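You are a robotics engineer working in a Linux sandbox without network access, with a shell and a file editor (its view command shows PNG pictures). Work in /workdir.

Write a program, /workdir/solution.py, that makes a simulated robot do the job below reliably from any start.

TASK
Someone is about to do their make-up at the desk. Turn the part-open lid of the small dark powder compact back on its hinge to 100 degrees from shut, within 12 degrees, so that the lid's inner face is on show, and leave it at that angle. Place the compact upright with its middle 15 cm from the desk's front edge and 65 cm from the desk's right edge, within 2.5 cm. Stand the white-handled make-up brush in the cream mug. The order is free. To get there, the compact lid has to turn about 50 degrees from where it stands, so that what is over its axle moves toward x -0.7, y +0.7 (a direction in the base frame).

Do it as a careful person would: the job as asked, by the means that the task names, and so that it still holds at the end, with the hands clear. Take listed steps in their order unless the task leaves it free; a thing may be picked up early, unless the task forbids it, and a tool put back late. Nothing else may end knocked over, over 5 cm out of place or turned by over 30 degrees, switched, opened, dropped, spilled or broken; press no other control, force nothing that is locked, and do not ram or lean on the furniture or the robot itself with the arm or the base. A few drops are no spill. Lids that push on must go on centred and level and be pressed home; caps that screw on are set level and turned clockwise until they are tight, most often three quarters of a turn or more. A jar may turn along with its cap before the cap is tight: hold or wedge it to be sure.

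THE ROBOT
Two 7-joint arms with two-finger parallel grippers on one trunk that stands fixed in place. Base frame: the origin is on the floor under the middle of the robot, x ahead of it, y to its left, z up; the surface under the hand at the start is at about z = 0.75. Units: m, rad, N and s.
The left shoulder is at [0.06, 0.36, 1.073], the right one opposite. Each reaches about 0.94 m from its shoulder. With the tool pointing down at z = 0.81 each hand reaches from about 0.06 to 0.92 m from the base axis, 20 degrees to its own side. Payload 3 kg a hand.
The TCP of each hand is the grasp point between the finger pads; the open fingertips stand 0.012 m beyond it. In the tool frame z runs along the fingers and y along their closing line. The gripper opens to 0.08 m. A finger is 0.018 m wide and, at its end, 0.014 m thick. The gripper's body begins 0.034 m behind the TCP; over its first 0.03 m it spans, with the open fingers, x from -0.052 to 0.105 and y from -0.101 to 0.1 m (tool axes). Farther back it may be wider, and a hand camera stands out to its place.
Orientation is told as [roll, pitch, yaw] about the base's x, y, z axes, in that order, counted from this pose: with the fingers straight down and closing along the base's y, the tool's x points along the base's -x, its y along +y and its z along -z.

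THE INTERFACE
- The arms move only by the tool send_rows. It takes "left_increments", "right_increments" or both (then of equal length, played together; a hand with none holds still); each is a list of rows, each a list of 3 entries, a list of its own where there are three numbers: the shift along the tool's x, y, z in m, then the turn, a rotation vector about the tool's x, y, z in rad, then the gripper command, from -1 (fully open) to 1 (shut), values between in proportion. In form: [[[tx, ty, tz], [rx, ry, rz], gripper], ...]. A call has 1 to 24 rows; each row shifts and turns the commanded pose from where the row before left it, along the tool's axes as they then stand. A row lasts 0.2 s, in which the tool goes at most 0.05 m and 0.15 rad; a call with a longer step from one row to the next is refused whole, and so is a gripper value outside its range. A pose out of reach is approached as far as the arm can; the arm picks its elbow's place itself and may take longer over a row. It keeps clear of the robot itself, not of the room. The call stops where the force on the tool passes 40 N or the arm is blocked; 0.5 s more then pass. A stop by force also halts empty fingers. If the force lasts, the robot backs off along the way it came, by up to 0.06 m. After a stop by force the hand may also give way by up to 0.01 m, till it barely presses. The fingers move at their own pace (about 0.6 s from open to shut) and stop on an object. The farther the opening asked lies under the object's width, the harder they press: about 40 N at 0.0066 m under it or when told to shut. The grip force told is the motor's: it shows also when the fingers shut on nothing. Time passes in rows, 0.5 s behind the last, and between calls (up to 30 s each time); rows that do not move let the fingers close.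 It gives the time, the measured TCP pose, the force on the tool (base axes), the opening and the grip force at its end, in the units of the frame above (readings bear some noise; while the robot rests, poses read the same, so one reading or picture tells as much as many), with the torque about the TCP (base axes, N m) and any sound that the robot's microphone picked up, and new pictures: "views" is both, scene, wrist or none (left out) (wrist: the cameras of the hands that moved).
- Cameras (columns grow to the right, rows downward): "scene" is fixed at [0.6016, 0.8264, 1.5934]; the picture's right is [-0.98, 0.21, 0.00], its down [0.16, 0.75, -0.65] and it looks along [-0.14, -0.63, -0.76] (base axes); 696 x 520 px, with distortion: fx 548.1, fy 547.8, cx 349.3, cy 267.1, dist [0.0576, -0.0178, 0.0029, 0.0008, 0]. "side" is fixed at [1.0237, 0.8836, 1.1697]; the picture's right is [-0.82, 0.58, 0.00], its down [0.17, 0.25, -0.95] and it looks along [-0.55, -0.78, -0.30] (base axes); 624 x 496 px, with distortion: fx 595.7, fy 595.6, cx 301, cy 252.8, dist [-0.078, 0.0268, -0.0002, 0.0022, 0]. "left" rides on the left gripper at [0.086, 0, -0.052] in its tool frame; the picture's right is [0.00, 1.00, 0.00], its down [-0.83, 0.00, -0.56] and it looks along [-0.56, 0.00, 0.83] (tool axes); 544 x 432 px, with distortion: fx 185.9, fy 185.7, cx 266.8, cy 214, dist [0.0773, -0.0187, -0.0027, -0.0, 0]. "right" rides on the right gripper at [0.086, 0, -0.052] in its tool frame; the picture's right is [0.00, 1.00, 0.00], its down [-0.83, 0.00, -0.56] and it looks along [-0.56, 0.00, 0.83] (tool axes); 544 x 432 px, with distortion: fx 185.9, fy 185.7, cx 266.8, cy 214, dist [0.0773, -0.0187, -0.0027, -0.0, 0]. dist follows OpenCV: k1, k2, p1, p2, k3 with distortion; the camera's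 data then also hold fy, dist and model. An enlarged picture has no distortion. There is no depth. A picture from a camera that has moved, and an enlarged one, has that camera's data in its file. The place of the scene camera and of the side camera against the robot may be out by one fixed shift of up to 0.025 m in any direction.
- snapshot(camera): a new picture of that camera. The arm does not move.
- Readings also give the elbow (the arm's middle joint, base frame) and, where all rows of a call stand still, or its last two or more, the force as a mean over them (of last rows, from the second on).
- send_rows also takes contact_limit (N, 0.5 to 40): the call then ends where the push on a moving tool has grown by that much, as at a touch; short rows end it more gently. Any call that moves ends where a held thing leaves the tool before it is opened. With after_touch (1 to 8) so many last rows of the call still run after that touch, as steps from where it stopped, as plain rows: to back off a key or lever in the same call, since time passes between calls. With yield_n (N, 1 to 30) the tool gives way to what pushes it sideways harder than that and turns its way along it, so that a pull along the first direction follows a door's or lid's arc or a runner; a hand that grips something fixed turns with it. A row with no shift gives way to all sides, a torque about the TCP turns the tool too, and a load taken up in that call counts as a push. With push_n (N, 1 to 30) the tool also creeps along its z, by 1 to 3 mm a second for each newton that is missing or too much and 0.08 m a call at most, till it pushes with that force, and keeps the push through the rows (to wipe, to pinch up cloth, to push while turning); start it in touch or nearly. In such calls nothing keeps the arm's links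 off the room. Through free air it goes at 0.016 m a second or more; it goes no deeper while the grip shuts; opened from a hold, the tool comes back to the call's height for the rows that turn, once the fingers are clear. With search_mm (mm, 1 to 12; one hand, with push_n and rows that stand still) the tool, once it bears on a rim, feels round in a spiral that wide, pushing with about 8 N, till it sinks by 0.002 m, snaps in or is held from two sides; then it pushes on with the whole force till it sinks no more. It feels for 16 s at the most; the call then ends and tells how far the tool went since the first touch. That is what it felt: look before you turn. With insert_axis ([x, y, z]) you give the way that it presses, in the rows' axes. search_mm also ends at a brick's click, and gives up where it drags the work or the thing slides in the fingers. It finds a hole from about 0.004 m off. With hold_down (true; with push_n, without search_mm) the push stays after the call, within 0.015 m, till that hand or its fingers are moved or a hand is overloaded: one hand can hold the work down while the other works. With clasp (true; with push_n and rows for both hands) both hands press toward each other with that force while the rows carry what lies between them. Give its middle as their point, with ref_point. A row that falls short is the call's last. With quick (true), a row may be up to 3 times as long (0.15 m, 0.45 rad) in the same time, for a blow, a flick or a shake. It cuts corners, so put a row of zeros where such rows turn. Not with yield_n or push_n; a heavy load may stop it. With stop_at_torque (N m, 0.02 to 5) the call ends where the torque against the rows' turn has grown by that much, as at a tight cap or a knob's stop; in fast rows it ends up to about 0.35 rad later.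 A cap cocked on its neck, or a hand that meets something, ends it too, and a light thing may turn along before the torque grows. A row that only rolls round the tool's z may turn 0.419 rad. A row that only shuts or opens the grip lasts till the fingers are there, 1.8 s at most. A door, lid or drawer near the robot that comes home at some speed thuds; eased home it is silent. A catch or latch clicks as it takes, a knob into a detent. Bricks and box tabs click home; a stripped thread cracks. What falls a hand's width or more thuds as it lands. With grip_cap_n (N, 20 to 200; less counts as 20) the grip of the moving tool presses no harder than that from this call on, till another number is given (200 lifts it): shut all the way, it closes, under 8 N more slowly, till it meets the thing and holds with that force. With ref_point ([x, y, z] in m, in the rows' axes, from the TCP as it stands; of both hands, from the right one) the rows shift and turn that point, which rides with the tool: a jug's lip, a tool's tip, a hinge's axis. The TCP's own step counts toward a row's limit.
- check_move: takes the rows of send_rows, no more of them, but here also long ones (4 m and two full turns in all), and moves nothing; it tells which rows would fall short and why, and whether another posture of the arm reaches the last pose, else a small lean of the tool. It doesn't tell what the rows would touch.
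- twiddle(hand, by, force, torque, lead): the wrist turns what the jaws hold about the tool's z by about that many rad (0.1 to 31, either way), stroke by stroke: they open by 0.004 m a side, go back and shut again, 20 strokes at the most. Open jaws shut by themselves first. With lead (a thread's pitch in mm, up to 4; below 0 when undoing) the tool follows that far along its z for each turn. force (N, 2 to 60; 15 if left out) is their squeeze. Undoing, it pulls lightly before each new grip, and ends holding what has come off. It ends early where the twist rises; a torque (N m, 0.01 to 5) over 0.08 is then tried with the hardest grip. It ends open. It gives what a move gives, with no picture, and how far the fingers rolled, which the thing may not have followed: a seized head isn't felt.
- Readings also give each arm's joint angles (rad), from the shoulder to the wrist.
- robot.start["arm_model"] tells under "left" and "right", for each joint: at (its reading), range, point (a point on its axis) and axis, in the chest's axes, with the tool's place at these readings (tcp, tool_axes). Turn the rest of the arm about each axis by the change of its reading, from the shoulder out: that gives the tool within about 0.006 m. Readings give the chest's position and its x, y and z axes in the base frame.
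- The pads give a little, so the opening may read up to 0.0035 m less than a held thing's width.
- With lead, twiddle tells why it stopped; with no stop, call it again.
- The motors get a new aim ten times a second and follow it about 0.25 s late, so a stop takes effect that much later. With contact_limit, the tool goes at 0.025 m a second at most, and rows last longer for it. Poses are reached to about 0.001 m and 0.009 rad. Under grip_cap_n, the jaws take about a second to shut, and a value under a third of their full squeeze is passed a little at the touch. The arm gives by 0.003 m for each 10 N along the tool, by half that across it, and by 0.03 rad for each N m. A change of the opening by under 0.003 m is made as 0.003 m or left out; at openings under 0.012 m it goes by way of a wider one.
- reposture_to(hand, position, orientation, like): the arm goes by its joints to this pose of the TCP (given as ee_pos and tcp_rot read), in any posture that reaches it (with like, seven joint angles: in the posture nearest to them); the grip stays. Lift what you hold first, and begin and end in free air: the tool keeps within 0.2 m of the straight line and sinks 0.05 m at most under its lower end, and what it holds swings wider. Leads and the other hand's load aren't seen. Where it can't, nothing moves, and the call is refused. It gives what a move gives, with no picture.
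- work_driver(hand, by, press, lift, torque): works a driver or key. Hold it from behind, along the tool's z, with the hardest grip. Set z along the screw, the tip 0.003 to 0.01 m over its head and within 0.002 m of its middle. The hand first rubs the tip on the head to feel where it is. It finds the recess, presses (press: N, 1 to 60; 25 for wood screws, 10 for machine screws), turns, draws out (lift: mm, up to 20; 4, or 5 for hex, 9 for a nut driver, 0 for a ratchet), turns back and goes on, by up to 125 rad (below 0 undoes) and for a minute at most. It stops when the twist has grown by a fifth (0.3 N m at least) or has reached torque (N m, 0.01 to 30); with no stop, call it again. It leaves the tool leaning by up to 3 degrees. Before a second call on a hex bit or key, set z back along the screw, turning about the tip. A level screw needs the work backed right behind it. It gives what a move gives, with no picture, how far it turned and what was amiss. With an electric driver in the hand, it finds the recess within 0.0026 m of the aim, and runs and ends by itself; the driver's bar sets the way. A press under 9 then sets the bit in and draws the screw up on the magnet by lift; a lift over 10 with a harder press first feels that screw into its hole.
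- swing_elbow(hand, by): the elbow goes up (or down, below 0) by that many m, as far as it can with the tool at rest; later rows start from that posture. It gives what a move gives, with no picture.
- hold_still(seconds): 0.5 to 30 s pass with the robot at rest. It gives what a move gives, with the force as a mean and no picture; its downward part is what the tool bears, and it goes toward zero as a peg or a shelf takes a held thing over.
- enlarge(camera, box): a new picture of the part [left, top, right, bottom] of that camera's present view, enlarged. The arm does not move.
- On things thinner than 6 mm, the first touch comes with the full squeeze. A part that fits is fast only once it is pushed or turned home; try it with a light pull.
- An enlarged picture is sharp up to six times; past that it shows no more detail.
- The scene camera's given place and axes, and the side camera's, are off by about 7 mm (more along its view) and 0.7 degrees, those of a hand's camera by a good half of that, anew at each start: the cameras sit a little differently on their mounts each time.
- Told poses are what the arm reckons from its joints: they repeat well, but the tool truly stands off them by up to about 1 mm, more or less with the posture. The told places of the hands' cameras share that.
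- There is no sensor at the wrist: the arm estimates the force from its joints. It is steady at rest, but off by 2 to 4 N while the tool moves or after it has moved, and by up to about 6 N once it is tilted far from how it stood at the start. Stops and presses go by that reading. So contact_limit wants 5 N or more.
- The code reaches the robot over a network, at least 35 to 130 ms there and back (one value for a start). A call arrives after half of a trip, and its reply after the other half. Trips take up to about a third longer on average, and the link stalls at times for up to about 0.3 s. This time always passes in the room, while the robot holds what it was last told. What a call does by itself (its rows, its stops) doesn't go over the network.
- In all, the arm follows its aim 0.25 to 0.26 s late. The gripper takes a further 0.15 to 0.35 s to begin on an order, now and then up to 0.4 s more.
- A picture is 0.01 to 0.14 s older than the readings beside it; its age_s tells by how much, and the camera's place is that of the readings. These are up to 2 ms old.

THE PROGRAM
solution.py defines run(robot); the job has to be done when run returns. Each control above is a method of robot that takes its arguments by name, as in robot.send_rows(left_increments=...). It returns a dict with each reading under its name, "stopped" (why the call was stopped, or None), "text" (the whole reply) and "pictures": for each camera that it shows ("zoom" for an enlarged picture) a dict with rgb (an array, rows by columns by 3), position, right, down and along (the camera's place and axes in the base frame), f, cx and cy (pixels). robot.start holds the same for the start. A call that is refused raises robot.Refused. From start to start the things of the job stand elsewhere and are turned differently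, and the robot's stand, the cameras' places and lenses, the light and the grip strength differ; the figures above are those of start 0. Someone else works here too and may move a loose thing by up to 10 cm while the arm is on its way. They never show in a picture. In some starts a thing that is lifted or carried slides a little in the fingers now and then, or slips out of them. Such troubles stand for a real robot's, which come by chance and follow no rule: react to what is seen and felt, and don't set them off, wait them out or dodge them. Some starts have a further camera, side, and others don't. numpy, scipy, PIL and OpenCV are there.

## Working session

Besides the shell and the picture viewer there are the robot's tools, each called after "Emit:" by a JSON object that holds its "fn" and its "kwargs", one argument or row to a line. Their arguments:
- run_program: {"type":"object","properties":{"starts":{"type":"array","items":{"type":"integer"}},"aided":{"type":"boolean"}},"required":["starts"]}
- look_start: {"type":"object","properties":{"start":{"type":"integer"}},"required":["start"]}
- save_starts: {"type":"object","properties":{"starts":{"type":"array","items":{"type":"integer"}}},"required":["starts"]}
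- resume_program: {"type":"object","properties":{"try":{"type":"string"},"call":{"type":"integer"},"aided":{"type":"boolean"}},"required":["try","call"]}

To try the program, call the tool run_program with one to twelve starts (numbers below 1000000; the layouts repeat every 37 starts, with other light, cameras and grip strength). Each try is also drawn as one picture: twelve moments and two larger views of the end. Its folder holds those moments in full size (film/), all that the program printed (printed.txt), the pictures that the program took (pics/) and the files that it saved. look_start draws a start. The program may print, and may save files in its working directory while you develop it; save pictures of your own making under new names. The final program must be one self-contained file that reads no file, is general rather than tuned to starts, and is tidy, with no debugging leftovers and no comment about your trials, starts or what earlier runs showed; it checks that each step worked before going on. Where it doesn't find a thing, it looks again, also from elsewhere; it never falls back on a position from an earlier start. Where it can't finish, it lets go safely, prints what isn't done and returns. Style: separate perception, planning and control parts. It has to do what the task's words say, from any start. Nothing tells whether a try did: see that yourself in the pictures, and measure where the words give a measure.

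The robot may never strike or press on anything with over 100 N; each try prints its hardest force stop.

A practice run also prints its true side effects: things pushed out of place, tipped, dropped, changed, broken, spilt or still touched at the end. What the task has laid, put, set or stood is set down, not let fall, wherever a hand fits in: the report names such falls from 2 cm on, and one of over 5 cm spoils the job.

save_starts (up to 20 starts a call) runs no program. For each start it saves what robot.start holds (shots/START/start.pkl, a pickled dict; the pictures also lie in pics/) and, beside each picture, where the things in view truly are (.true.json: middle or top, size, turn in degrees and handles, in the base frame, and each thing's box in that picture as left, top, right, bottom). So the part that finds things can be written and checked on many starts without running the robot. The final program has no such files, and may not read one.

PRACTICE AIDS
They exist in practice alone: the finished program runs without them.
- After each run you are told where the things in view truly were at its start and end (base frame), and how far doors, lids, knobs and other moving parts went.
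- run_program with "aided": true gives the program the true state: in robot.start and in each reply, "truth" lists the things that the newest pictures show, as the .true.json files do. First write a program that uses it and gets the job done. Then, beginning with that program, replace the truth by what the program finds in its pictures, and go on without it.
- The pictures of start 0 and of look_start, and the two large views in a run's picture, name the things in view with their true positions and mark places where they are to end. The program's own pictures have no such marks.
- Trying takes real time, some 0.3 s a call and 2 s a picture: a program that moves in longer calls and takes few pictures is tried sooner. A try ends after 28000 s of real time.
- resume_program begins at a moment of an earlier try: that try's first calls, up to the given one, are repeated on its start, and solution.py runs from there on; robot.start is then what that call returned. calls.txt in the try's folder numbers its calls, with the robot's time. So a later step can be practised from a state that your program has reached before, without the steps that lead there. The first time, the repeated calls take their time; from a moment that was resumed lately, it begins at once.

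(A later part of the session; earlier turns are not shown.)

```bash
cd /workdir && cat src/0_common.py src/2_planning.py
```

```text
"""Stand the make-up brush in the mug, open the powder compact and put it in its place.

The file has four parts: the shapes of the things, perception (pictures in, places out),
planning (places in, hand poses out) and control (which alone talks to the robot).
"""
from collections import Counter
from contextlib import suppress
from dataclasses import dataclass, replace
from itertools import product
from typing import Callable

import cv2
import numpy as np
from scipy.optimize import least_squares
from scipy.spatial.transform import Rotation

# ======================================================================================
# The job and the shapes of the things (m, rad)
# ======================================================================================

DESK_Z = 0.75
GOAL_FROM_FRONT, GOAL_FROM_RIGHT = 0.15, 0.65
PLACE_AIM, PLACE_LIMIT = 0.010, 0.025
LID_START, LID_GOAL = np.radians(50), np.radians(100)
LID_AIM, LID_LIMIT = np.radians(6), np.radians(12)

COMPACT_HALF, COMPACT_CORNER = 0.031, 0.012
BASE_HEIGHT, LID_THICKNESS, POWDER_RADIUS = 0.014, 0.0075, 0.0254
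LID_STOP = np.radians(115)

MUG_RADIUS, MUG_BORE, MUG_HEIGHT, MUG_FLOOR, MUG_HANDLE_REACH = 0.039, 0.035, 0.095, 0.007, 0.078

# Lengths along the brush count from the tip of its handle.
FERRULE_START, FERRULE_END, HEAD_MIDDLE, BRUSH_LENGTH = 0.097, 0.132, 0.153, 0.173
HANDLE_RADIUS, HEAD_RADIUS = 0.007, 0.0155
LYING_TIP_HEIGHT, LYING_PITCH = 0.004, np.radians(4)

UP = np.array([0.0, 0.0, 1.0])
SIDES = ("left", "right")


class Trouble(Exception):
    """A step cannot go on as planned."""


def unit(vector):
    return np.asarray(vector, float) / np.linalg.norm(vector)


def level(angle):
    """The horizontal unit vector with this heading."""
    return np.array([np.cos(angle), np.sin(angle), 0.0])


def circle(count):
    """Headings evenly all round."""
    return np.arange(count) * 2 * np.pi / count


def wrap(angle):
    return (angle + np.pi) % (2 * np.pi) - np.pi


def turn(axis, angle):
    return Rotation.from_rotvec(np.asarray(axis) * angle).as_matrix()


def frame(z, x):
    """Axes (as columns) with this z, and with x as near to the given one as can be."""
    z = unit(z)
    x = unit(x - z * (x @ z))
    return np.column_stack([x, np.cross(z, x), z])


@dataclass(frozen=True)
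class Pose:
    point: np.ndarray
    axes: np.ndarray

    def shifted(self, offset):
        return Pose(self.point + offset, self.axes)

    def backed(self, distance):
        return self.shifted(-distance * self.axes[:, 2])

    def turned(self, centre, rotation):
        return Pose(centre + rotation @ (self.point - centre), rotation @ self.axes)

    def to_base(self, points):
        return self.point + points @ self.axes.T

    def to_local(self, points):
        return (points - self.point) @ self.axes


@dataclass(frozen=True)
class Desk:
    corner: np.ndarray      # front right corner of the top
    heading: float          # from the front edge toward the back

    def point(self, from_front, from_right):
        return self.corner + from_front * level(self.heading) + from_right * level(self.heading + np.pi / 2)

    def from_front(self, points):
        return (points - self.corner) @ level(self.heading)

    def from_right(self, points):
        return (points - self.corner) @ level(self.heading + np.pi / 2)

    @property
    def goal(self):
        return self.point(GOAL_FROM_FRONT, GOAL_FROM_RIGHT)


@dataclass(frozen=True)
class Compact:
    x: float
    y: float
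    heading: float          # from the hinge toward the clasp
    lid: float              # angle from shut

    @property
    def foot(self):
        return np.array([self.x, self.y, DESK_Z])

    @property
    def middle(self):
        return self.foot + 0.03 * UP

    @property
    def base_pose(self):
        return Pose(self.foot, frame(UP, level(self.heading)))

    @property
    def hinge(self):
        return self.foot - COMPACT_HALF * level(self.heading) + BASE_HEIGHT * UP

    @property
    def hinge_axis(self):
        """The lid opens by a positive turn about this."""
        return level(self.heading - np.pi / 2)

    @property
    def lid_pose(self):
        """At the middle of the lid's inner face, with x toward the clasp and z outward."""
        return self.base_pose.shifted(BASE_HEIGHT * UP).turned(self.hinge, turn(self.hinge_axis, self.lid))


@dataclass(frozen=True)
class Mug:
    x: float
    y: float
    handle: float = None    # heading of the handle, where it was seen

    @property
    def foot(self):
        return np.array([self.x, self.y, DESK_Z])

    @property
    def middle(self):
        return self.foot + MUG_HEIGHT / 2 * UP

    @property
    def rim(self):
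        return self.foot + MUG_HEIGHT * UP

    @property
    def pose(self):
        return Pose(self.foot, frame(UP, level(self.handle)))


@dataclass(frozen=True)
class Brush:
    tip: np.ndarray
    axis: np.ndarray        # from the handle's tip toward the bristles

    @classmethod
    def lying(cls, x, y, heading):
        """On the desk, with the start of the ferrule over (x, y)."""
        axis = np.cos(LYING_PITCH) * level(heading) + np.sin(LYING_PITCH) * UP
        tip = np.array([x, y, DESK_Z + LYING_TIP_HEIGHT]) - FERRULE_START * axis * [1, 1, 0]
        return cls(tip, axis)

    @classmethod
    def standing(cls, mug, heading, splay=MUG_BORE - 0.006):
        """At rest in the mug: the handle on the rim, the tip `splay` from the middle toward the opposite wall."""
        tip = mug.foot + (MUG_FLOOR + 0.001) * UP - splay * level(heading)
        return cls(tip, unit(mug.rim + (MUG_BORE - 0.008) * level(heading) - tip))

    def at(self, length):
        return self.tip + np.multiply.outer(length, self.axis)

    @property
    def middle(self):
        return self.at(FERRULE_START)

    @property
    def heading(self):
        return np.arctan2(self.axis[1], self.axis[0])

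    @property
    def stands(self):
        return self.axis[2] > 0.5


@dataclass(frozen=True)
class World:
    desk: Desk = None
    compact: Compact = None
    mug: Mug = None
    brush: Brush = None

    @property
    def missing(self):
        return [name for name, thing in vars(self).items() if thing is None]


# The hand camera's place and its right, down and viewing directions, in the tool frame.
HAND_CAMERA = Pose(np.array([0.086, 0.0, -0.052]),
                   np.column_stack([[0, 1, 0], unit([-0.828, 0, -0.561]), unit([-0.561, 0, 0.828])]))


# ======================================================================================
# Planning
# ======================================================================================

OPEN_GAP, BRUSH_GAP = 0.08, 0.04
FINGER_LIFT = 0.002         # fingertips over the desk at a grasp
GOOD_ROOM, LEAST_ROOM = 0.015, 0.006
GOOD_SLACK, LEAST_SLACK = 0.35, 0.08
TRAVEL_Z = DESK_Z + 0.24
SURVEY_REACH = 0.6          # as far ahead as an arm can hold its camera facing down
APPROACH = 0.065
CARRY_LIFT = 0.012
# Away from the front the desk is crowded, first with flat things and then with tall ones:
# (distance from the front edge, height kept free, room that is left there if need be).
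CROWDED = ((0.33, 0.025, LEAST_ROOM), (0.47, 0.22, -np.inf))


class Chain:
    """Kinematics of one arm, for many postures at once."""

    def __init__(self, model, chest):
        self.rest = np.array(model["at"])
        self.low, self.high = np.array(model["range"]).T
        self.points = chest.to_base(np.array(model["point"]))
        self.axes = np.array([unit(axis) for axis in model["axis"]]) @ chest.axes.T
        self.tool = Pose(chest.to_base(np.array(model["tcp"])), chest.axes @ np.array(model["tool_axes"]).T)
        self.seeds = np.tile(self.rest, (3, 1))
        self.seeds[:, 6] = np.linspace(self.low[6], self.high[6], 7)[1::2]

    def forward(self, joints):
        rotation, shift = np.tile(np.eye(3), (len(joints), 1, 1)), np.zeros((len(joints), 3))
        axes, points = [], []
        for axis, point, angle in zip(self.axes, self.points, (joints - self.rest).T):
            axes.append(rotation @ axis)
            points.append(rotation @ point + shift)
            rotation = rotation @ Rotation.from_rotvec(np.outer(angle, axis)).as_matrix()
            shift = points[-1] - rotation @ point
        tcp = rotation @ self.tool.point + shift
        axes, points = np.stack(axes, 1), np.stack(points, 1)
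        jacobian = np.concatenate([np.cross(axes, tcp[:, None] - points), 0.3 * axes], 2).transpose(0, 2, 1)
        return tcp, rotation @ self.tool.axes, jacobian

    def solve(self, joints, poses, rounds):
        """Postures near the given ones for these poses, and their slack to the joints' ends (below 0: missed)."""
        points, axes = np.array([p.point for p in poses]), np.array([p.axes for p in poses])
        for _ in range(rounds):
            tcp, now, jacobian = self.forward(joints)
            twist = Rotation.from_matrix(axes @ now.transpose(0, 2, 1)).as_rotvec()
            error = np.hstack([points - tcp, 0.3 * twist])
            ease = 0.3 * (np.maximum(0, self.low + 0.5 - joints) - np.maximum(0, joints - self.high + 0.5))
            ease[:, 2] -= 0.15 * joints[:, 2]
            flipped = jacobian.transpose(0, 2, 1)
            rest = error[..., None] - jacobian @ ease[..., None]
            step = ease + (flipped @ np.linalg.solve(jacobian @ flipped + 4e-4 * np.eye(6), rest))[..., 0]
            step *= np.minimum(1, 0.4 / (np.abs(step).max(1, keepdims=True) + 1e-9))
            joints = np.clip(joints + step, self.low, self.high)
        slack = np.minimum(joints - self.low, self.high - joints).min(1)
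        slack = np.minimum(slack, joints[:, 3] - 0.65)      # a straight elbow has no reach in reserve
        return joints, np.where(np.linalg.norm(error, axis=1) < 0.01, slack, -1.0)

    def posture(self, pose):
        """The posture with the most slack for a pose."""
        joints, slack = self.solve(self.seeds, [pose] * len(self.seeds), 30)
        return joints[slack.argmax()]

    def slack(self, sequences):
        """For each sequence of poses, the least slack in the best winding of the wrist."""
        joints, least = np.tile(self.seeds, (len(sequences), 1)), np.inf
        for index, poses in enumerate(zip(*sequences)):
            joints, slack = self.solve(joints, [p for p in poses for _ in self.seeds], 12 if index else 30)
            least = np.minimum(least, slack)
        return least.reshape(len(sequences), -1).max(1)

    def follow(self, joints, path):
        """The slack at each pose of a path that begins in this posture."""
        joints, slacks = np.array([joints]), []
        for pose in path:
            joints, slack = self.solve(joints, [pose], 4)
            slacks.append(slack[0])
        return np.array(slacks)


def box_points(low, high, spacing=0.009):
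    """Points on the faces of a box."""
    ticks = [np.linspace(a, b, max(2, int(np.ceil((b - a) / spacing)) + 1)) for a, b in zip(low, high)]
    grid = np.stack(np.meshgrid(*ticks), -1).reshape(-1, 3)
    return grid[(np.isclose(grid, low) | np.isclose(grid, high)).any(1)]


def finger_points(gap):
    finger = np.vstack([box_points((-0.009, 0, -0.008), (0.009, 0.014, 0.012)),
                        box_points((-0.011, 0.004, -0.036), (0.011, 0.027, -0.016))]) + [0, gap / 2, 0]
    return np.vstack([finger, finger * [1, -1, 1]])


# The gripper's housing, its side socket, the camera with its bracket, and the wrist, in the tool frame.
BODY_PARTS = (box_points((-0.024, -0.102, -0.14), (0.024, 0.102, -0.035), 0.012),
              box_points((-0.053, -0.018, -0.084), (-0.028, 0.018, -0.046)),
              box_points((-0.014, -0.014, -0.014), (0.014, 0.014, 0.014)) @ HAND_CAMERA.axes.T + [0.087, 0, -0.069],
              np.linspace((0.025, 0, -0.1), (0.075, 0, -0.075), 6),
              lathe(*[(0.055, -back) for back in np.arange(0.1, 0.27, 0.02)], count=21))
BODY_POINTS = np.vstack(BODY_PARTS)


def hand_points(gap):
    return np.vstack([BODY_POINTS, finger_points(gap)])


def hand_blockers(pose, gap, own_camera):
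    """The parts of a hand that can hide something from its own camera or from the other one."""
    parts = [*np.split(finger_points(gap), 2), *(BODY_PARTS[:1] if own_camera else BODY_PARTS)]
    return [pose.to_base(part) for part in parts]


def brush_points(brush):
    lengths = np.linspace(0, BRUSH_LENGTH, 20)
    radii = np.where(lengths > FERRULE_END, HEAD_RADIUS, HANDLE_RADIUS)[:, None]
    across = frame(brush.axis, unit([0.3, 0.5, 0.1]) + 0.01 * UP)
    return np.vstack([brush.at(lengths) + radii * (across @ level(a)) for a in circle(6)])


def compact_points(compact):
    h = COMPACT_HALF
    return np.vstack([compact.base_pose.to_base(box_points((-h, -h, 0), (h, h, BASE_HEIGHT))),
                      compact.lid_pose.to_base(box_points((-h, -h, 0), (h, h, LID_THICKNESS)))])


def box_distance(points, pose, low, high):
    local = pose.to_local(points)
    return np.linalg.norm(np.maximum(0, np.maximum(low - local, local - high)), axis=-1)


def post_distance(points, foot, radius, height):
    local = points - foot
    return np.hypot(np.maximum(0, np.hypot(local[:, 0], local[:, 1]) - radius), np.maximum(0, local[:, 2] - height))


def rod_distance(points, brush, start, end, radius):
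    nearest = brush.at(np.clip((points - brush.tip) @ brush.axis, start, end))
    return np.linalg.norm(points - nearest, axis=-1) - radius


def room(world, points):
    """The least distance of these points from the things of the world and the crowded part of the desk."""
    gaps, height = [np.ones(1)], points[:, 2] - DESK_Z
    if world.desk:
        depth = world.desk.from_front(points)
        gaps += [np.maximum(start - depth, height - top).clip(min=least) for start, top, least in CROWDED]
    points = points[height < BRUSH_LENGTH + 0.05]
    if world.mug:
        mug = world.mug
        gaps.append(post_distance(points, mug.foot, MUG_RADIUS, MUG_HEIGHT))
        if mug.handle is None:
            gaps.append(post_distance(points, mug.foot, MUG_HANDLE_REACH, MUG_HEIGHT - 0.008))
        else:
            far_corner = MUG_HANDLE_REACH, 0.012, MUG_HEIGHT - 0.008
            gaps.append(box_distance(points, mug.pose, (0, -0.012, 0), far_corner))
    if world.compact:
        h = COMPACT_HALF
        gaps.append(box_distance(points, world.compact.base_pose, (-h, -h, 0), (h, h, BASE_HEIGHT)))
        gaps.append(box_distance(points, world.compact.lid_pose, (-h, -h, -0.003), (h + 0.002, h, LID_THICKNESS)))
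    if world.brush:
        gaps.append(rod_distance(points, world.brush, 0, FERRULE_END, HANDLE_RADIUS + 0.002))
        gaps.append(rod_distance(points, world.brush, FERRULE_END + 0.01, HEAD_MIDDLE + 0.005, HEAD_RADIUS + 0.004))
    return min(gap.min(initial=1.0) for gap in gaps)


def swept(path, points):
    return np.vstack([pose.to_base(points) for pose in path])


def hand_room(world, path, gap, load=None):
    """Room along a path for the hand and its load (points in the tool frame); the hand's body also clears the desk."""
    points = hand_points(gap) if load is None else np.vstack([hand_points(gap), load])
    return min(room(world, swept(path, points)), swept(path, BODY_POINTS)[:, 2].min() - DESK_Z)


def blend(start, end, step=0.04, angle=0.12, long_way=False):
    """Poses on a straight line from start (left out) to end; long_way turns the other way round the vertical."""
    quaternion = Rotation.from_matrix(end.axes @ start.axes.T).as_quat()
    spin = wrap(2 * np.arctan2(quaternion[2], quaternion[3]))
    if long_way:
        spin -= np.copysign(2 * np.pi, spin)
    lean = Rotation.from_matrix(start.axes.T @ turn(UP, -spin) @ end.axes).as_rotvec()
    shift = end.point - start.point
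    count = int(max(np.linalg.norm(shift) / step, (abs(spin) + np.linalg.norm(lean)) / angle)) + 1
    return [Pose(start.point + part * shift, turn(UP, part * spin) @ start.axes @ turn(lean, part))
            for part in np.arange(1, count + 1) / count]


def through(poses, step=0.02, angle=0.12):
    """A fine path through these poses, the first one included."""
    return [poses[0]] + [pose for a, b in zip(poses, poses[1:]) for pose in blend(a, b, step, angle)]


def raised(pose, height):
    return pose.shifted(max(0.0, height - pose.point[2]) * UP)


def plan_routes(world, chain, joints, start, end, gap, load=None, high=False):
    """Clear paths from start to end that the joints allow, the best first; `high` ones pass over everything."""
    def lowest(path):
        return swept(path, hand_points(gap) if load is None else load)[:, 2].min()

    wanted = min(GOOD_ROOM, hand_room(world, [start, end], gap, load)) - 0.002
    floor = min(DESK_Z + 0.01, lowest([start, end])) - 0.002
    heights = (() if high else (0.0, TRAVEL_Z - 0.1)) + (TRAVEL_Z, TRAVEL_Z + 0.08)
    step, routes = 0.04 if load is None else 0.025, []
    for long_way in (False, True):
        for height in heights:
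            above, over = raised(start, height), raised(end, height)
            path = blend(start, above, step) + blend(above, over, step, long_way=long_way) + blend(over, end, step)
            if hand_room(world, path, gap, load) >= wanted and lowest(path) >= floor:
                slacks = chain.follow(joints, path)
                ease = min(slacks[-1], GOOD_SLACK) if slacks.min() >= 0 else -1.0
                routes.append((ease - 0.002 * len(path), path))
                break
    return [path for _, path in sorted(routes, key=lambda route: -route[0])]


@dataclass(frozen=True)
class Option:
    cost: float
    sides: tuple            # the arms that may do it, the preferred one first
    poses: list
    gap: float              # opening of the fingers on the way

    @property
    def side(self):
        return self.sides[0]


def choose(chains, options, room_of, count=4):
    """The best few of the options that have room and are in reach, each with one arm chosen."""
    chosen, waiting = [], sorted(options, key=lambda option: option.cost)
    while waiting and (len(chosen) < count or waiting[0].cost < chosen[count - 1].cost):
        batch, waiting = [(option, room_of(option)) for option in waiting[:12]], waiting[12:]
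        for side, chain in chains.items():
            own = [(option, free) for option, free in batch if side in option.sides and free >= LEAST_ROOM]
            for (option, free), slack in zip(own, chain.slack([option.poses for option, _ in own]) if own else []):
                if slack >= LEAST_SLACK:
                    tightness = 150 * max(0, GOOD_ROOM - free) + 4 * max(0, GOOD_SLACK - slack)
                    cost = option.cost + tightness + 0.7 * option.sides.index(side)
                    chosen.append(replace(option, cost=cost, sides=(side,)))
        chosen.sort(key=lambda option: option.cost)
    return chosen[:count]


def nearer_first(point):
    return SIDES if point[1] > 0.06 else SIDES[::-1]


def camera_pose(place, target, heading):
    """The tool pose that puts the hand camera at place, aimed at target, with the fingers toward heading."""
    down, _, along = frame(target - place, level(heading)).T
    axes = np.column_stack([np.cross(down, along), down, along]) @ HAND_CAMERA.axes.T
    return Pose(place - axes @ HAND_CAMERA.point, axes)


def survey_poses(desk):
    """Pairs of poses from which the two hand cameras overlook the desk; the later ones are for a second look."""
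    front = desk.corner[0] if desk else 0.49
    for depth, left, right in ((0.07, 0.27, -0.33), (0.14, 0.47, -0.12), (0.1, 0.07, -0.55), (-0.08, 0.34, -0.22)):
        places = [np.array([min(front + depth, SURVEY_REACH), y, DESK_Z + 0.4]) for y in (left, right)]
        yield {side: camera_pose(place, place + [0.08, 0, -0.4], 0.0) for side, place in zip(SIDES, places)}


def watch_pose(side, target, work=()):
    """Well to that hand's own side of the target and of other places of work, looking across at the target."""
    sign = 1 if side == "left" else -1
    reach = max(sign * point[1] for point in (target, *work))
    place = np.array([0.5, sign * np.clip(reach + 0.45, 0.05, 0.62), DESK_Z + 0.36])
    return camera_pose(place, target + 0.03 * UP, -sign * np.pi / 2)


def plan_look(world, chains, side, target, outward):
    """Poses with the camera close above the target, at best upright and on its `outward` side."""
    options, foot = [], np.array([target[0], target[1], DESK_Z])
    swings = np.radians([0, 30, -30, 60, -60, 90, -90, 135, -135, 180])
    for swing, height, lean in product(swings, (0.17, 0.22), np.radians([0, 15, 30])):
        away = level(np.arctan2(outward[1], outward[0]) + swing)
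        pose = Pose(foot + height * UP - 0.02 * away, frame(-UP, away)).turned(foot, turn([0, -1, 0], lean))
        options.append(Option(abs(swing) + 10 * height + 3 * lean, (side,), [pose], OPEN_GAP))
    return choose(chains, options, lambda option: hand_room(world, option.poses, OPEN_GAP) - 0.01)


def on_desk(pose, gap):
    """The pose moved up or down so that its fingertips just clear the desk."""
    return pose.shifted((DESK_Z + FINGER_LIFT - pose.to_base(finger_points(gap))[:, 2].min()) * UP)


def brush_grasp(brush, length, tilt, roll, flip=1):
    """Fingers across the lying brush, the hand tilted toward the bristles; with flip 1 the camera is over them."""
    ahead = level(brush.heading)
    axes = turn(ahead, roll) @ frame(-np.cos(tilt) * UP - np.sin(tilt) * ahead, flip * ahead)
    pose = on_desk(Pose(brush.at(length), axes), BRUSH_GAP)
    return pose.shifted(np.cross(ahead, UP) * np.tan(roll) * (pose.point[2] - brush.at(length)[2]))


def as_held(pose, brush):
    """The brush in the tool frame, once the fingers have drawn it into the plane between them."""
    return Brush(pose.to_local(brush.tip) * [1, 0, 1], unit(brush.axis @ pose.axes * [1, 0, 1]))


def plan_insertion(world, chains, side, held):
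    """Poses (over the mug, tip on its floor, backed off) for a brush that lies as `held` in the tool frame."""
    mug, options = world.mug, []
    others = [world.desk.goal] + ([world.compact.foot] if world.compact else [])
    for heading, lean in product(circle(16), np.radians([12, 15])):
        axis = np.cos(lean) * UP + np.sin(lean) * level(heading)
        axes = frame(axis, level(heading)) @ frame(held.axis, UP).T
        down = Pose(mug.foot + MUG_FLOOR * UP - 0.007 * level(heading) - axes @ held.tip, axes)
        head = Brush.standing(mug, heading).at(HEAD_MIDDLE)
        crowding = sum(max(0.0, 0.2 - np.linalg.norm((head - other)[:2])) for other in others)
        poses = [down.shifted((MUG_HEIGHT + 0.015) * UP), down, down.backed(APPROACH)]
        options.append(Option(10 * crowding + lean, (side,), poses, BRUSH_GAP))
    bare = replace(world, brush=None)
    return choose(chains, options, lambda option: hand_room(bare, through(option.poses), BRUSH_GAP) + 0.004)


def plan_brush_pick(world, chains):
    """Grasps (above, on the brush, lifted) from which the same hand can stand the brush in the mug."""
    brush, options = world.brush, []
    for tilt, roll in product(np.radians([25, 18]), np.radians([0, 10, -10, 20, -20])):
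        grasp = brush_grasp(brush, 0.114, tilt, roll)
        poses = [grasp.shifted(APPROACH * UP), grasp, grasp.shifted(0.11 * UP)]
        options.append(Option(3 * abs(roll) - 3 * tilt, nearer_first(world.mug.foot), poses, BRUSH_GAP))
    bare = replace(world, brush=None)
    for plan in choose(chains, options, lambda option: hand_room(bare, through(option.poses[1:], 0.03), BRUSH_GAP), 8):
        if plan_insertion(world, chains, plan.side, as_held(plan.poses[1], brush)):
            yield plan


def free_places(world, size):
    """Points of the desk's front strip, the roomiest and most central first."""
    places = [world.desk.point(depth, along) for depth in (0.11, 0.16) for along in np.arange(0.35, 1.05, 0.05)]
    return sorted(places, key=lambda p: 0.25 * abs(p[1]) - min(size, room(world, (p + 0.03 * UP)[None])))


def plan_brush_lay(world, chains, side, held):
    """Poses (above, down, above) that lay a held brush where it is easy to pick up."""
    bare, options = replace(world, brush=None), []
    for rank, place in enumerate(free_places(bare, 0.17)[:5]):
        for heading in circle(8):
            brush = Brush.lying(place[0], place[1], heading)
            regrasp = brush_grasp(brush, 0.114, np.radians(25), 0.0)
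            if min(hand_room(bare, [regrasp], BRUSH_GAP), room(bare, brush_points(brush)) - 0.01) < GOOD_ROOM:
                continue
            axes = frame(brush.axis, -UP) @ frame(held.axis, UP).T
            down = Pose(brush.tip - axes @ held.tip, axes)
            down = raised(down, on_desk(down, BRUSH_GAP).point[2])
            reach = max(0.0, GOOD_SLACK - chains[nearer_first(world.mug.foot)[0]].slack([[regrasp]])[0])
            poses = [down.shifted(0.11 * UP), down, down.shifted(APPROACH * UP)]
            options.append(Option(0.1 * rank + 4 * reach, (side,), poses, BRUSH_GAP))
    return choose(chains, options, lambda option: hand_room(bare, through(option.poses[:2], 0.03), BRUSH_GAP))


def plan_brush_shift(world, chains):
    """Any grasp (above, on the brush, lifted) that gets the brush out of a tight or far place."""
    brush, options = world.brush, []
    for length, tilt, flip in product((0.1, 0.075, 0.05, 0.025), np.radians([0, -20, 15]), (1, -1)):
        grasp = brush_grasp(brush, length, tilt, 0.0, flip)
        poses = [grasp.shifted(APPROACH * UP), grasp, grasp.shifted(0.11 * UP)]
        options.append(Option(10 * (0.1 - length) + abs(tilt), nearer_first(brush.middle), poses, BRUSH_GAP))
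    bare = replace(world, brush=None)
    return choose(chains, options, lambda option: hand_room(bare, through(option.poses[1:], 0.03), BRUSH_GAP))


def lid_grasp(compact, offset, flip):
    """Fingers on the lid's side edges; the hand is `offset` further round the hinge than the lid itself."""
    lid = compact.lid_pose
    axes = turn(compact.hinge_axis, offset) @ frame(-lid.axes[:, 0], -flip * lid.axes[:, 2])
    return Pose(lid.to_base(np.array([0.012, 0, LID_THICKNESS / 2])), axes)


def lid_pinch(compact, swing, flip):
    """Fingers on the lid's two faces, for where the hand has no room along the hinge."""
    lid = compact.lid_pose
    axes = turn(lid.axes[:, 2], swing) @ frame(-lid.axes[:, 0], flip * lid.axes[:, 1])
    return Pose(lid.to_base(np.array([0.014, 0, LID_THICKNESS / 2])), axes)


def base_grasp(compact, tilt, flip):
    """Fingers on the base's sides, the hand tilted away from the open lid."""
    ahead = level(compact.heading)
    axes = frame(-np.cos(tilt) * UP - np.sin(tilt) * ahead, flip * ahead)
    return on_desk(Pose(compact.foot + 0.008 * ahead, axes), OPEN_GAP)


def plan_lid(world, chains):
    """Poses (backed off, on the lid, half way, at the goal angle, backed off) that turn the lid on its hinge."""
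    compact, options = world.compact, []
    sweep = LID_GOAL - compact.lid
    for offset, flip in product(np.radians([-22, -10, 2, 14, 26, 38, 48]), (1, -1)):
        grasp = lid_grasp(compact, offset, flip)
        arc = [grasp.turned(compact.hinge, turn(compact.hinge_axis, part * sweep)) for part in (0, 0.5, 1)]
        lean = abs(compact.lid + sweep / 2 + offset - np.pi / 2)
        poses = [grasp.backed(APPROACH)] + arc + [arc[-1].backed(APPROACH)]
        options.append(Option(1.5 * lean - 0.1 * flip, nearer_first(compact.foot), poses, OPEN_GAP))
    bare = replace(world, compact=None)
    return choose(chains, options, lambda option: hand_room(bare, through(option.poses), OPEN_GAP))


def plan_compact_move(world, chains, grasps, lifts):
    """Poses (backed off, grasp, lifted, over the goal, down, backed off) for grasps given as (cost, pose, gap)."""
    compact, options = world.compact, []
    bare, alone = replace(world, compact=None), replace(world, mug=None, brush=None)
    for cost, grasp, gap in grasps:
        own = room(alone, grasp.to_base(BODY_POINTS)) + 0.004
        if min(own, hand_room(bare, [grasp], gap)) < LEAST_ROOM:
            continue
        for spin, lift in product(np.radians([0, 30, -30, 60, -60, 90, -90, 125, -125]), lifts):
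            down = grasp.turned(compact.foot, turn(UP, spin)).shifted(world.desk.goal - compact.foot)
            carry = [grasp, grasp.shifted(lift * UP), down.shifted(lift * UP), down]
            options.append(Option(cost + 0.6 * abs(spin) + 20 * lift, nearer_first(compact.foot),
                                  [grasp.backed(APPROACH)] + carry + [down.backed(APPROACH)], gap))

    def room_of(option):
        load = option.poses[1].to_local(compact_points(compact))
        free = hand_room(bare, through(option.poses, 0.03, 0.25), option.gap)
        return min(free, room(replace(bare, desk=None), swept(through(option.poses[1:5]), load)))

    return choose(chains, options, room_of)


def plan_carry(world, chains):
    """Lift the open compact by its base and set it down at the goal."""
    grasps = [(abs(tilt - 0.38) - 0.1 * flip, base_grasp(world.compact, tilt, flip), OPEN_GAP)
              for tilt, flip in product(np.radians([12, 22, 32]), (1, -1))]
    return plan_compact_move(world, chains, grasps, (CARRY_LIFT, 0.2))


def plan_draw(world, chains):
    """Draw the compact over the desk by its lid, for where its base is out of reach or hemmed in."""
    compact = world.compact
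    grasps = [(abs(lean), lid_grasp(compact, np.pi / 2 - compact.lid + lean, flip), OPEN_GAP)
              for lean, flip in product(np.radians([0, -22, 22]), (1, -1))]
    grasps += [(2 + abs(swing), lid_pinch(compact, swing, flip), BRUSH_GAP)
               for swing, flip in product(np.radians([0, -25, 25]), (1, -1))]
    return plan_compact_move(world, chains, grasps, (0.0,))
```

```bash
cd /workdir && cat src/3_control.py
```

```text
# ======================================================================================
# Control
# ======================================================================================

TOOL_DOWN = np.diag([-1.0, 1.0, -1.0])
ROWS_PER_CALL = 24
TOUCH_N, BUMP_N = 6.0, 9.0
GENTLE_GRIP_N, FIRM_GRIP_N = 20.0, 60.0
ROUNDS, TRIES_PER_STEP = 16, 5

# The openings at which the fingers hold what they should.
ON_COMPACT, ON_LID_FACES = (0.055, 0.068), (0.003, 0.012)
ON_FERRULE, ON_BRUSH = (0.0155, 0.023), (0.006, 0.023)


class NoWay(Trouble):
    """No pose with room and in reach was found for a step."""


class Link:
    """The robot with its latest readings."""

    def __init__(self, robot):
        self.robot, self.readings = robot, robot.start

    def call(self, control, **arguments):
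        try:
            reply = getattr(self.robot, control)(**arguments)
        except self.robot.Refused as refusal:
            raise Trouble(f"{control} was refused: {refusal}") from refusal
        if "left_ee_pos" in reply:
            self.readings = reply
        return reply


def hand_pose(readings, side):
    axes = Rotation.from_euler("xyz", readings[f"{side}_tcp_rot"]).as_matrix() @ TOOL_DOWN
    return Pose(np.array(readings[f"{side}_ee_pos"]), axes)


class Arm:
    """One arm with its gripper."""

    def __init__(self, link, side):
        self.link, self.side, self.aimed_gap = link, side, OPEN_GAP
        start = link.robot.start
        chest = Pose(np.array(start["chest position"]), np.array(start["chest axes"]).T)
        self.chain = Chain(start["arm_model"][side], chest)
        self.camera = Camera(link, side)

    @property
    def pose(self):
        return hand_pose(self.link.readings, self.side)

    @property
    def joints(self):
        return np.array(self.link.readings[f"{self.side}_joint angles"])

    @property
    def gap(self):
        return self.link.readings[f"{self.side}_finger_gap"]

    @property
    def holds(self):
        return self.aimed_gap == 0.0 and self.gap > 0.003

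    def send(self, control, path, **options):
        rows, last = [], self.pose
        for pose in path:
            twist = Rotation.from_matrix(last.axes.T @ pose.axes).as_rotvec()
            rows.append([last.to_local(pose.point).tolist(), twist.tolist(), 1 - 2 * self.aimed_gap / OPEN_GAP])
            last = pose
        return self.link.call(control, **{f"{self.side}_increments": rows}, **options)

    def can_follow(self, path):
        picks = np.unique(np.linspace(0, len(path) - 1, ROWS_PER_CALL).round().astype(int))
        try:
            return "every row is in reach" in self.send("check_move", [path[i] for i in picks])["text"]
        except Trouble:
            return False

    def is_at(self, goal, distance=0.004, angle=0.04):
        twist = Rotation.from_matrix(self.pose.axes.T @ goal.axes).magnitude()
        return np.linalg.norm(self.pose.point - goal.point) < distance and twist < angle

    def follow(self, path, **options):
        """Moves along a path; tells whether the hand got to its end."""
        for first in range(0, len(path), ROWS_PER_CALL):
            part = path[first:first + ROWS_PER_CALL]
            stopped = self.send("send_rows", part, **options)["stopped"]
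            if stopped and self.holds:
                self.wait(0.6)      # fingers that have lost their hold need time to shut
            if stopped or not self.is_at(part[-1], 0.006, 0.025):
                return self.is_at(path[-1])
        return True

    def move(self, goal, step=0.03):
        if not self.follow(blend(self.pose, goal, step)):
            raise Trouble(f"the {self.side} hand was stopped on its way")

    def feel(self, goal, limit):
        """Goes slowly toward the goal until it touches something; tells how far short it stopped."""
        self.follow(blend(self.pose, goal, 0.005), contact_limit=limit)
        return np.linalg.norm(self.pose.point - goal.point)

    def open(self, gap):
        if gap != self.aimed_gap:
            self.aimed_gap = gap
            self.send("send_rows", [self.pose])

    def close(self, force):
        self.aimed_gap = 0.0
        self.send("send_rows", [self.pose], grip_cap_n=force)
        self.wait(0.5)

    def wait(self, seconds):
        self.link.call("hold_still", seconds=seconds)


class Camera:
    """The camera on one hand."""

    def __init__(self, link, side):
        self.link, self.side, self.shift = link, side, None

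    def view(self, picture):
        readings = self.link.readings
        blockers = [part for side in SIDES for part in
                    hand_blockers(hand_pose(readings, side), readings[f"{side}_finger_gap"], side == self.side)]
        return View(picture, np.zeros(3) if self.shift is None else self.shift, blockers)

    def wide_view(self):
        """The first picture that shows the open fingers also tells how the camera sits on its mount."""
        picture = self.link.call("snapshot", camera=self.side)["pictures"][self.side]
        if self.shift is None and self.link.readings[f"{self.side}_finger_gap"] > OPEN_GAP - 0.001:
            self.shift = find_camera_shift(picture, hand_pose(self.link.readings, self.side))
        return self.view(picture)

    def close_view(self, point, radius):
        """An enlarged view round a point, or None if the camera faces elsewhere."""
        tool = hand_pose(self.link.readings, self.side)
        right, down, along = (tool.axes @ HAND_CAMERA.axes).T
        whole = View({**self.link.robot.start["pictures"][self.side], "position": tool.to_base(HAND_CAMERA.point),
                      "right": right, "down": down, "along": along})
        if not whole.covers(point):
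            return None
        pixels = whole.project(point + radius * np.array([right, -right, down, -down, along, -along]))
        box = np.clip([pixels.min(0), pixels.max(0) + 1], 0, whole.size).astype(int)
        return self.view(self.link.call("enlarge", camera=self.side, box=box.ravel().tolist())["pictures"]["zoom"])


class Job:
    """Looks at the desk, does the first step that is still open, and looks again."""

    def __init__(self, robot):
        self.link = Link(robot)
        self.arms = {side: Arm(self.link, side) for side in SIDES}
        self.chains = {side: arm.chain for side, arm in self.arms.items()}
        self.world = World()
        self.unseen = self.world.missing    # what the latest survey did not find
        self.close_look = None              # the compact as measured from close by, until it is touched
        self.missed = {}                    # for each thing and check, where the check last failed to see it
        self.tries = Counter()

    def other(self, arm):
        return self.arms[SIDES[arm.side == "left"]]

    def note(self, **things):
        self.world = replace(self.world, **things)

    # ---- getting about ---------------------------------------------------------------

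    def try_travel(self, arm, goal, then=(), load=None, high=False):
        """Takes a clear route to the goal from which the poses of `then` can be followed, if there is one."""
        world = self.world if load is None else replace(self.world, brush=None)
        onward = through([goal, *then], 0.06, 0.3)[1:]
        for path in plan_routes(world, arm.chain, arm.joints, arm.pose, goal, max(arm.aimed_gap, arm.gap), load, high):
            if arm.can_follow(path + onward):
                if not arm.follow(path):
                    raise Trouble(f"the {arm.side} hand was stopped on its way")
                return True
        return False

    def travel(self, arm, goal):
        """Takes an empty hand to a pose high over the desk, by its joints if no straight route will do."""
        if arm.is_at(goal) or self.try_travel(arm, goal, high=True):
            return
        arm.follow(blend(arm.pose, raised(arm.pose, TRAVEL_Z + 0.05)))
        above = raised(goal, TRAVEL_Z + 0.05)
        self.link.call("reposture_to", hand=arm.side, position=above.point.tolist(),
                       orientation=Rotation.from_matrix(above.axes @ TOOL_DOWN).as_euler("xyz").tolist(),
                       like=arm.chain.posture(above).tolist())
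        arm.move(goal)

    def start_on(self, plans, load=None):
        """Takes a hand to the first pose of the first plan that its arm can carry out."""
        for plan in plans:
            if self.try_travel(self.arms[plan.side], plan.poses[0], plan.poses[1:], load):
                return plan
        raise NoWay("no plan can be reached")

    # ---- looking ---------------------------------------------------------------------

    def survey(self):
        """Finds the desk and the things from above, and looks again from elsewhere while one is missing."""
        found = World(self.world.desk)
        for poses in survey_poses(self.world.desk):
            outward_first = sorted(SIDES, key=lambda side: (poses[side].point[1] - self.arms[side].pose.point[1])
                                   * (-1 if side == "left" else 1))
            for arm in (self.arms[side] for side in outward_first):
                try:
                    self.travel(arm, poses[arm.side])
                except Trouble as trouble:
                    print(f"survey: {trouble}")
                arm.open(OPEN_GAP)
            found = self.complete(found, [arm.camera.wide_view() for arm in self.arms.values()])
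            if not found.missing:
                break
        self.unseen, before = found.missing, self.world.brush
        # A brush that stood in the mug is kept clear of even while it isn't made out.
        self.world = replace(found, brush=found.brush or (before if before and before.stands else None))

    def complete(self, found, views):
        """Adds what is missing in `found`, looking first where it was before and then at likely spots."""
        desk, before = found.desk or find_desk(views), self.world
        if desk is None:
            return found
        mug = (found.mug or before.mug and self.pick_out(find_mug, [before.mug.middle], 0.11)
               or self.pick_out(find_mug, mug_spots(views, desk), 0.11))
        brush = found.brush or mug and self.pick_out(lambda view, _: find_standing_brush(view, mug), [mug.rim], 0.11)
        spots = others_first(dark_spots(views, desk), mug and mug.foot)
        brush = brush or self.pick_out(lambda view, head: find_lying_brush(view, head, mug), spots, 0.16)
        known, spots = before.compact, others_first(spots, brush and brush.at(HEAD_MIDDLE))
        compact = found.compact or self.pick_out(
            lambda view, near: find_compact(view, near, known), [known.middle, *spots] if known else spots, 0.11)
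        if compact and self.close_look and alike(compact, self.close_look, 0.008):
            compact = self.close_look
        return World(desk, compact, mug, brush)

    def pick_out(self, find, places, radius):
        """The first thing that `find` makes out in enlarged views of these places."""
        for place in places:
            arms = sorted(self.arms.values(), key=lambda arm: np.linalg.norm(arm.pose.point - place))
            for arm in arms:
                near = np.linalg.norm(arm.pose.point - place) < 0.65
                view = near and arm.camera.close_view(place, radius)
                thing = view and find(view, place)
                if thing:
                    return thing
        return None

    def doubt(self, name, check):
        """A check missed a thing. The step ends, unless the thing was found in that place again since."""
        thing, earlier = getattr(self.world, name), self.missed.get((name, check))
        self.missed[name, check] = thing
        if earlier is None or not alike(thing, earlier, 0.008):
            raise Trouble(f"the {name} is not where it was")

    def measure_brush(self, arm):
        """Takes the exact place of the lying brush from close above."""
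        brush = self.world.brush
        view = arm.camera.close_view(brush.middle, 0.12)
        seen = view and track(view, brush).accepted(0.55)
        if seen and alike(seen, brush, 0.016):
            self.note(brush=seen)
        else:
            self.doubt("brush", "above")

    def measure_compact(self, arm):
        """Takes the exact place and lid angle of the compact from close above."""
        compact, steps = self.world.compact, self.open_steps()
        view = arm.camera.close_view(compact.middle, 0.085)
        seen = view and find_compact(view, compact.middle, compact)
        if not seen:
            self.doubt("compact", "above")
            return
        known_from_afar, self.close_look = compact is not self.close_look, seen
        self.note(compact=seen)
        if known_from_afar and self.open_steps() != steps:
            raise Trouble("seen from close by, the compact calls for other steps")

    def confirm(self, view, name, distance, check):
        """Makes sure that a thing is still in its place, if the view shows enough of that place."""
        thing = getattr(self.world, name)
        if thing and view.covers(thing.middle):
            fit = track(view, thing)
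            if fit.in_view > 0.45 and not (fit.match > 0.42 and alike(fit.thing, thing, distance)):
                self.doubt(name, check)

    def look_round(self, arm, name=None):
        """Checks the thing that the hand is going for, and the mug if that is near enough to be in the way."""
        view, mug = arm.camera.wide_view(), self.world.mug
        if name:
            self.confirm(view, name, 0.005 if name == "compact" else 0.007, "near")
        if mug and np.linalg.norm((mug.foot - arm.pose.point)[:2]) < 0.25:
            self.confirm(view, "mug", 0.014, "beside" if name else "above")

    def mug_has_moved(self, watcher):
        """Looks at the mug from the side, and notes its new place if it has one."""
        mug = self.world.mug
        view = watcher.camera.close_view(mug.middle, 0.17)
        seen = view and track(view, mug, 0.12).accepted(0.5, 0.35)
        if not seen:
            self.doubt("mug", "side")
        elif not alike(seen, mug, 0.016):
            self.note(mug=seen)
        return self.world.mug is not mug

    # ---- grasping --------------------------------------------------------------------

    def reach_for(self, name, planner, destination):
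        """Brings the open fingers round a thing, looking at it on the way; gives the arm and its plan."""
        plan = next(iter(planner(self.world, self.chains)), None)
        if plan is None:
            raise NoWay(f"there is no grasp on the {name}")
        arm, target = self.arms[plan.side], getattr(self.world, name).middle
        self.travel(self.other(arm), watch_pose(self.other(arm).side, destination, [target]))
        self.start_on(plan_look(self.world, self.chains, arm.side, target, plan.poses[1].axes[:, 0]))
        measure = self.measure_compact if name == "compact" else self.measure_brush
        measure(arm)
        self.look_round(arm)
        arm.open(plan.gap)
        plan = self.start_on(planner(self.world, {arm.side: arm.chain}))
        arm.open(plan.gap)
        self.look_round(arm, name)
        try:
            for _ in range(2):
                short = arm.feel(plan.poses[1], BUMP_N)
                if name == "compact":
                    self.confirm(arm.camera.wide_view(), name, 0.005, "last")
                if short < 0.003:
                    return arm, plan
            raise Trouble(f"the hand met something on its way to the {name}")
        except Trouble:
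            arm.move(plan.poses[0], 0.015)
            raise

    def take(self, arm, plan, force, widths):
        self.close_look = None
        arm.close(force)
        gap = arm.gap
        if not widths[0] < gap < widths[1]:
            self.let_go(arm, plan.gap, plan.poses[0])
            raise Trouble(f"the fingers closed to {gap * 1000:.0f} mm")

    def let_go(self, arm, gap, retreat=None):
        """Opens the fingers and backs off; fingers that are shut on nothing open only once they are clear."""
        if arm.holds:
            arm.open(gap)
            arm.wait(0.5)
        arm.follow(blend(arm.pose, retreat or arm.pose.backed(APPROACH), 0.015))
        arm.open(gap)

    def set_down(self, arm, pose, beyond=0.002):
        """Lowers what the hand holds until it touches; tells how far above the pose that was."""
        for _ in range(2):
            arm.feel(pose.shifted(-beyond * UP), TOUCH_N)
            if arm.pose.point[2] < pose.point[2] + 0.004 or not arm.holds:
                break
        return arm.pose.point[2] - pose.point[2]

    # ---- the compact -----------------------------------------------------------------

    def turn_lid(self):
        arm, plan = self.reach_for("compact", plan_lid, self.world.compact.middle)
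        self.take(arm, plan, GENTLE_GRIP_N, ON_COMPACT)
        compact = self.world.compact
        arc = [plan.poses[1].turned(compact.hinge, turn(compact.hinge_axis, angle))
               for angle in np.linspace(0, LID_GOAL - compact.lid, 16)[1:]]
        try:
            if not arm.follow(arc):
                raise Trouble("the lid did not turn all the way")
            self.note(compact=replace(compact, lid=LID_GOAL))
        finally:
            self.let_go(arm, plan.gap)

    def move_compact(self, planner, force):
        goal = self.world.desk.goal
        arm, plan = self.reach_for("compact", planner, goal)
        self.take(arm, plan, force, ON_COMPACT if plan.gap == OPEN_GAP else ON_LID_FACES)
        _, _, lifted, over, down, _ = plan.poses
        try:
            if not arm.follow(through([arm.pose, lifted, over], 0.015, 0.08)[1:]):
                raise Trouble("the compact did not get to its place")
            self.note(compact=replace(self.world.compact, x=goal[0], y=goal[1]))
        finally:
            height = arm.pose.point[2] - down.point[2]
            if arm.holds and height > 0.003:
                self.set_down(arm, arm.pose.shifted(-height * UP))
            self.let_go(arm, plan.gap)

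    def carry_compact(self):
        self.move_compact(plan_carry, FIRM_GRIP_N)

    def draw_compact(self):
        self.move_compact(plan_draw, GENTLE_GRIP_N)

    # ---- the brush -------------------------------------------------------------------

    def lift_brush(self, planner, destination, widths):
        """Picks the brush up; gives the arm, how the brush lies in its tool frame, and the way to put it back."""
        arm, plan = self.reach_for("brush", planner, destination)
        self.take(arm, plan, FIRM_GRIP_N, widths)
        held = as_held(arm.pose, self.world.brush)
        arm.follow(blend(arm.pose, plan.poses[2], 0.015))
        return arm, held, replace(plan, poses=plan.poses[::-1])

    def require_hold(self, arm):
        if not arm.holds:
            raise Trouble("the brush slipped out of the fingers")

    def lay_brush(self, arm, held, way_back):
        """Lays the held brush on a free place of the desk, or else where it came from."""
        self.require_hold(arm)
        plan = self.start_on(plan_brush_lay(self.world, self.chains, arm.side, held) + [way_back], brush_points(held))
        arm.move(plan.poses[1].shifted(0.02 * UP), 0.02)
        self.set_down(arm, plan.poses[1].shifted(0.002 * UP))
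        self.let_go(arm, plan.gap, plan.poses[2])

    def shift_brush(self):
        self.lay_brush(*self.lift_brush(plan_brush_shift, self.world.desk.goal, ON_BRUSH))

    def lower_into_mug(self, arm, held):
        """Sets the handle's tip on the mug's floor, while the other hand's camera checks where the mug is."""
        watcher = self.other(arm)
        for _ in range(3):
            self.require_hold(arm)
            plan = self.start_on(plan_insertion(self.world, self.chains, arm.side, held), brush_points(held))
            over, down, _ = plan.poses
            post = watch_pose(watcher.side, self.world.mug.middle)
            if not watcher.is_at(post):
                self.try_travel(watcher, post, high=True)
            if self.mug_has_moved(watcher):
                continue
            short = self.set_down(arm, down, 0.008)
            self.require_hold(arm)
            if self.mug_has_moved(watcher):
                arm.move(over, 0.015)
            elif short > 0.02 or has_pivoted(arm.camera.wide_view(), arm.pose, held):
                raise Trouble("the brush met something over the mug's floor")
            else:
                return
        raise Trouble("the mug does not stay in its place")

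    def stand_brush(self):
        arm, held, way_back = self.lift_brush(plan_brush_pick, self.world.mug.middle, ON_FERRULE)
        try:
            self.lower_into_mug(arm, held)
        except Trouble as trouble:
            self.require_hold(arm)
            arm.move(raised(arm.pose, TRAVEL_Z), 0.015)
            self.lay_brush(arm, held, way_back)
            raise Trouble(str(trouble)) from trouble
        self.let_go(arm, BRUSH_GAP)
        brush = find_standing_brush(arm.camera.wide_view(), self.world.mug)
        self.note(brush=brush or Brush.standing(self.world.mug, np.arctan2(*(arm.pose.axes @ held.axis)[1::-1])))

    # ---- the whole job ---------------------------------------------------------------

    def open_steps(self):
        """The steps that are still to do, the preferred one first."""
        world, steps = self.world, []
        if world.brush and world.mug and not world.brush.stands:
            steps += [self.stand_brush, self.shift_brush]
        if world.compact:
            lid_set = abs(world.compact.lid - LID_GOAL) < LID_AIM
            if not lid_set:
                steps.append(self.turn_lid)
            if np.linalg.norm(world.compact.foot - world.desk.goal) > PLACE_AIM:
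                steps += [self.carry_compact] * int(lid_set) + [self.draw_compact]
        return [step for step in steps if self.tries[step] < TRIES_PER_STEP]

    def attempt(self, steps):
        """Does the first step for which there is a way; tells whether there was one."""
        for step in steps:
            self.tries[step] += 1
            try:
                step()
                print(f"{step.__name__}: done")
                return True
            except Trouble as trouble:
                print(f"{step.__name__}: {trouble}")
                self.free_hands()
                if not isinstance(trouble, NoWay):
                    return True
        return False

    def free_hands(self):
        """Whatever a hand still holds is lowered until it rests, and let go."""
        for arm in self.arms.values():
            if arm.holds:
                self.set_down(arm, arm.pose.shifted((DESK_Z + 0.014 - arm.pose.point[2]) * UP))
                self.let_go(arm, OPEN_GAP)

    def work(self):
        self.survey()
        for _ in range(ROUNDS):
            steps = self.open_steps()
            if not steps:
                return
            tried = self.attempt(steps)
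            self.survey()
            if not tried:
                return

    def shortfalls(self):
        """What isn't done, by the latest look at the desk."""
        world = self.world
        lines = [f"the {name} was not found" for name in self.unseen]
        if world.brush and not world.brush.stands:
            lines.append("the brush is not in the mug")
        if world.compact:
            distance = np.linalg.norm(world.compact.foot - world.desk.goal)
            if abs(world.compact.lid - LID_GOAL) > LID_LIMIT:
                lines.append(f"the lid stands at {np.degrees(world.compact.lid):.0f} degrees")
            if distance > PLACE_LIMIT:
                lines.append(f"the compact is {distance * 100:.1f} cm from its place")
        return lines


def run(robot):
    job = Job(robot)
    try:
        job.work()
    except Exception as error:
        print(f"Stopped: {error}")
        with suppress(Trouble):
            job.free_hands()
    shortfalls = job.shortfalls()
    print("Not done: " + "; ".join(shortfalls) if shortfalls else "The job is done.")
```

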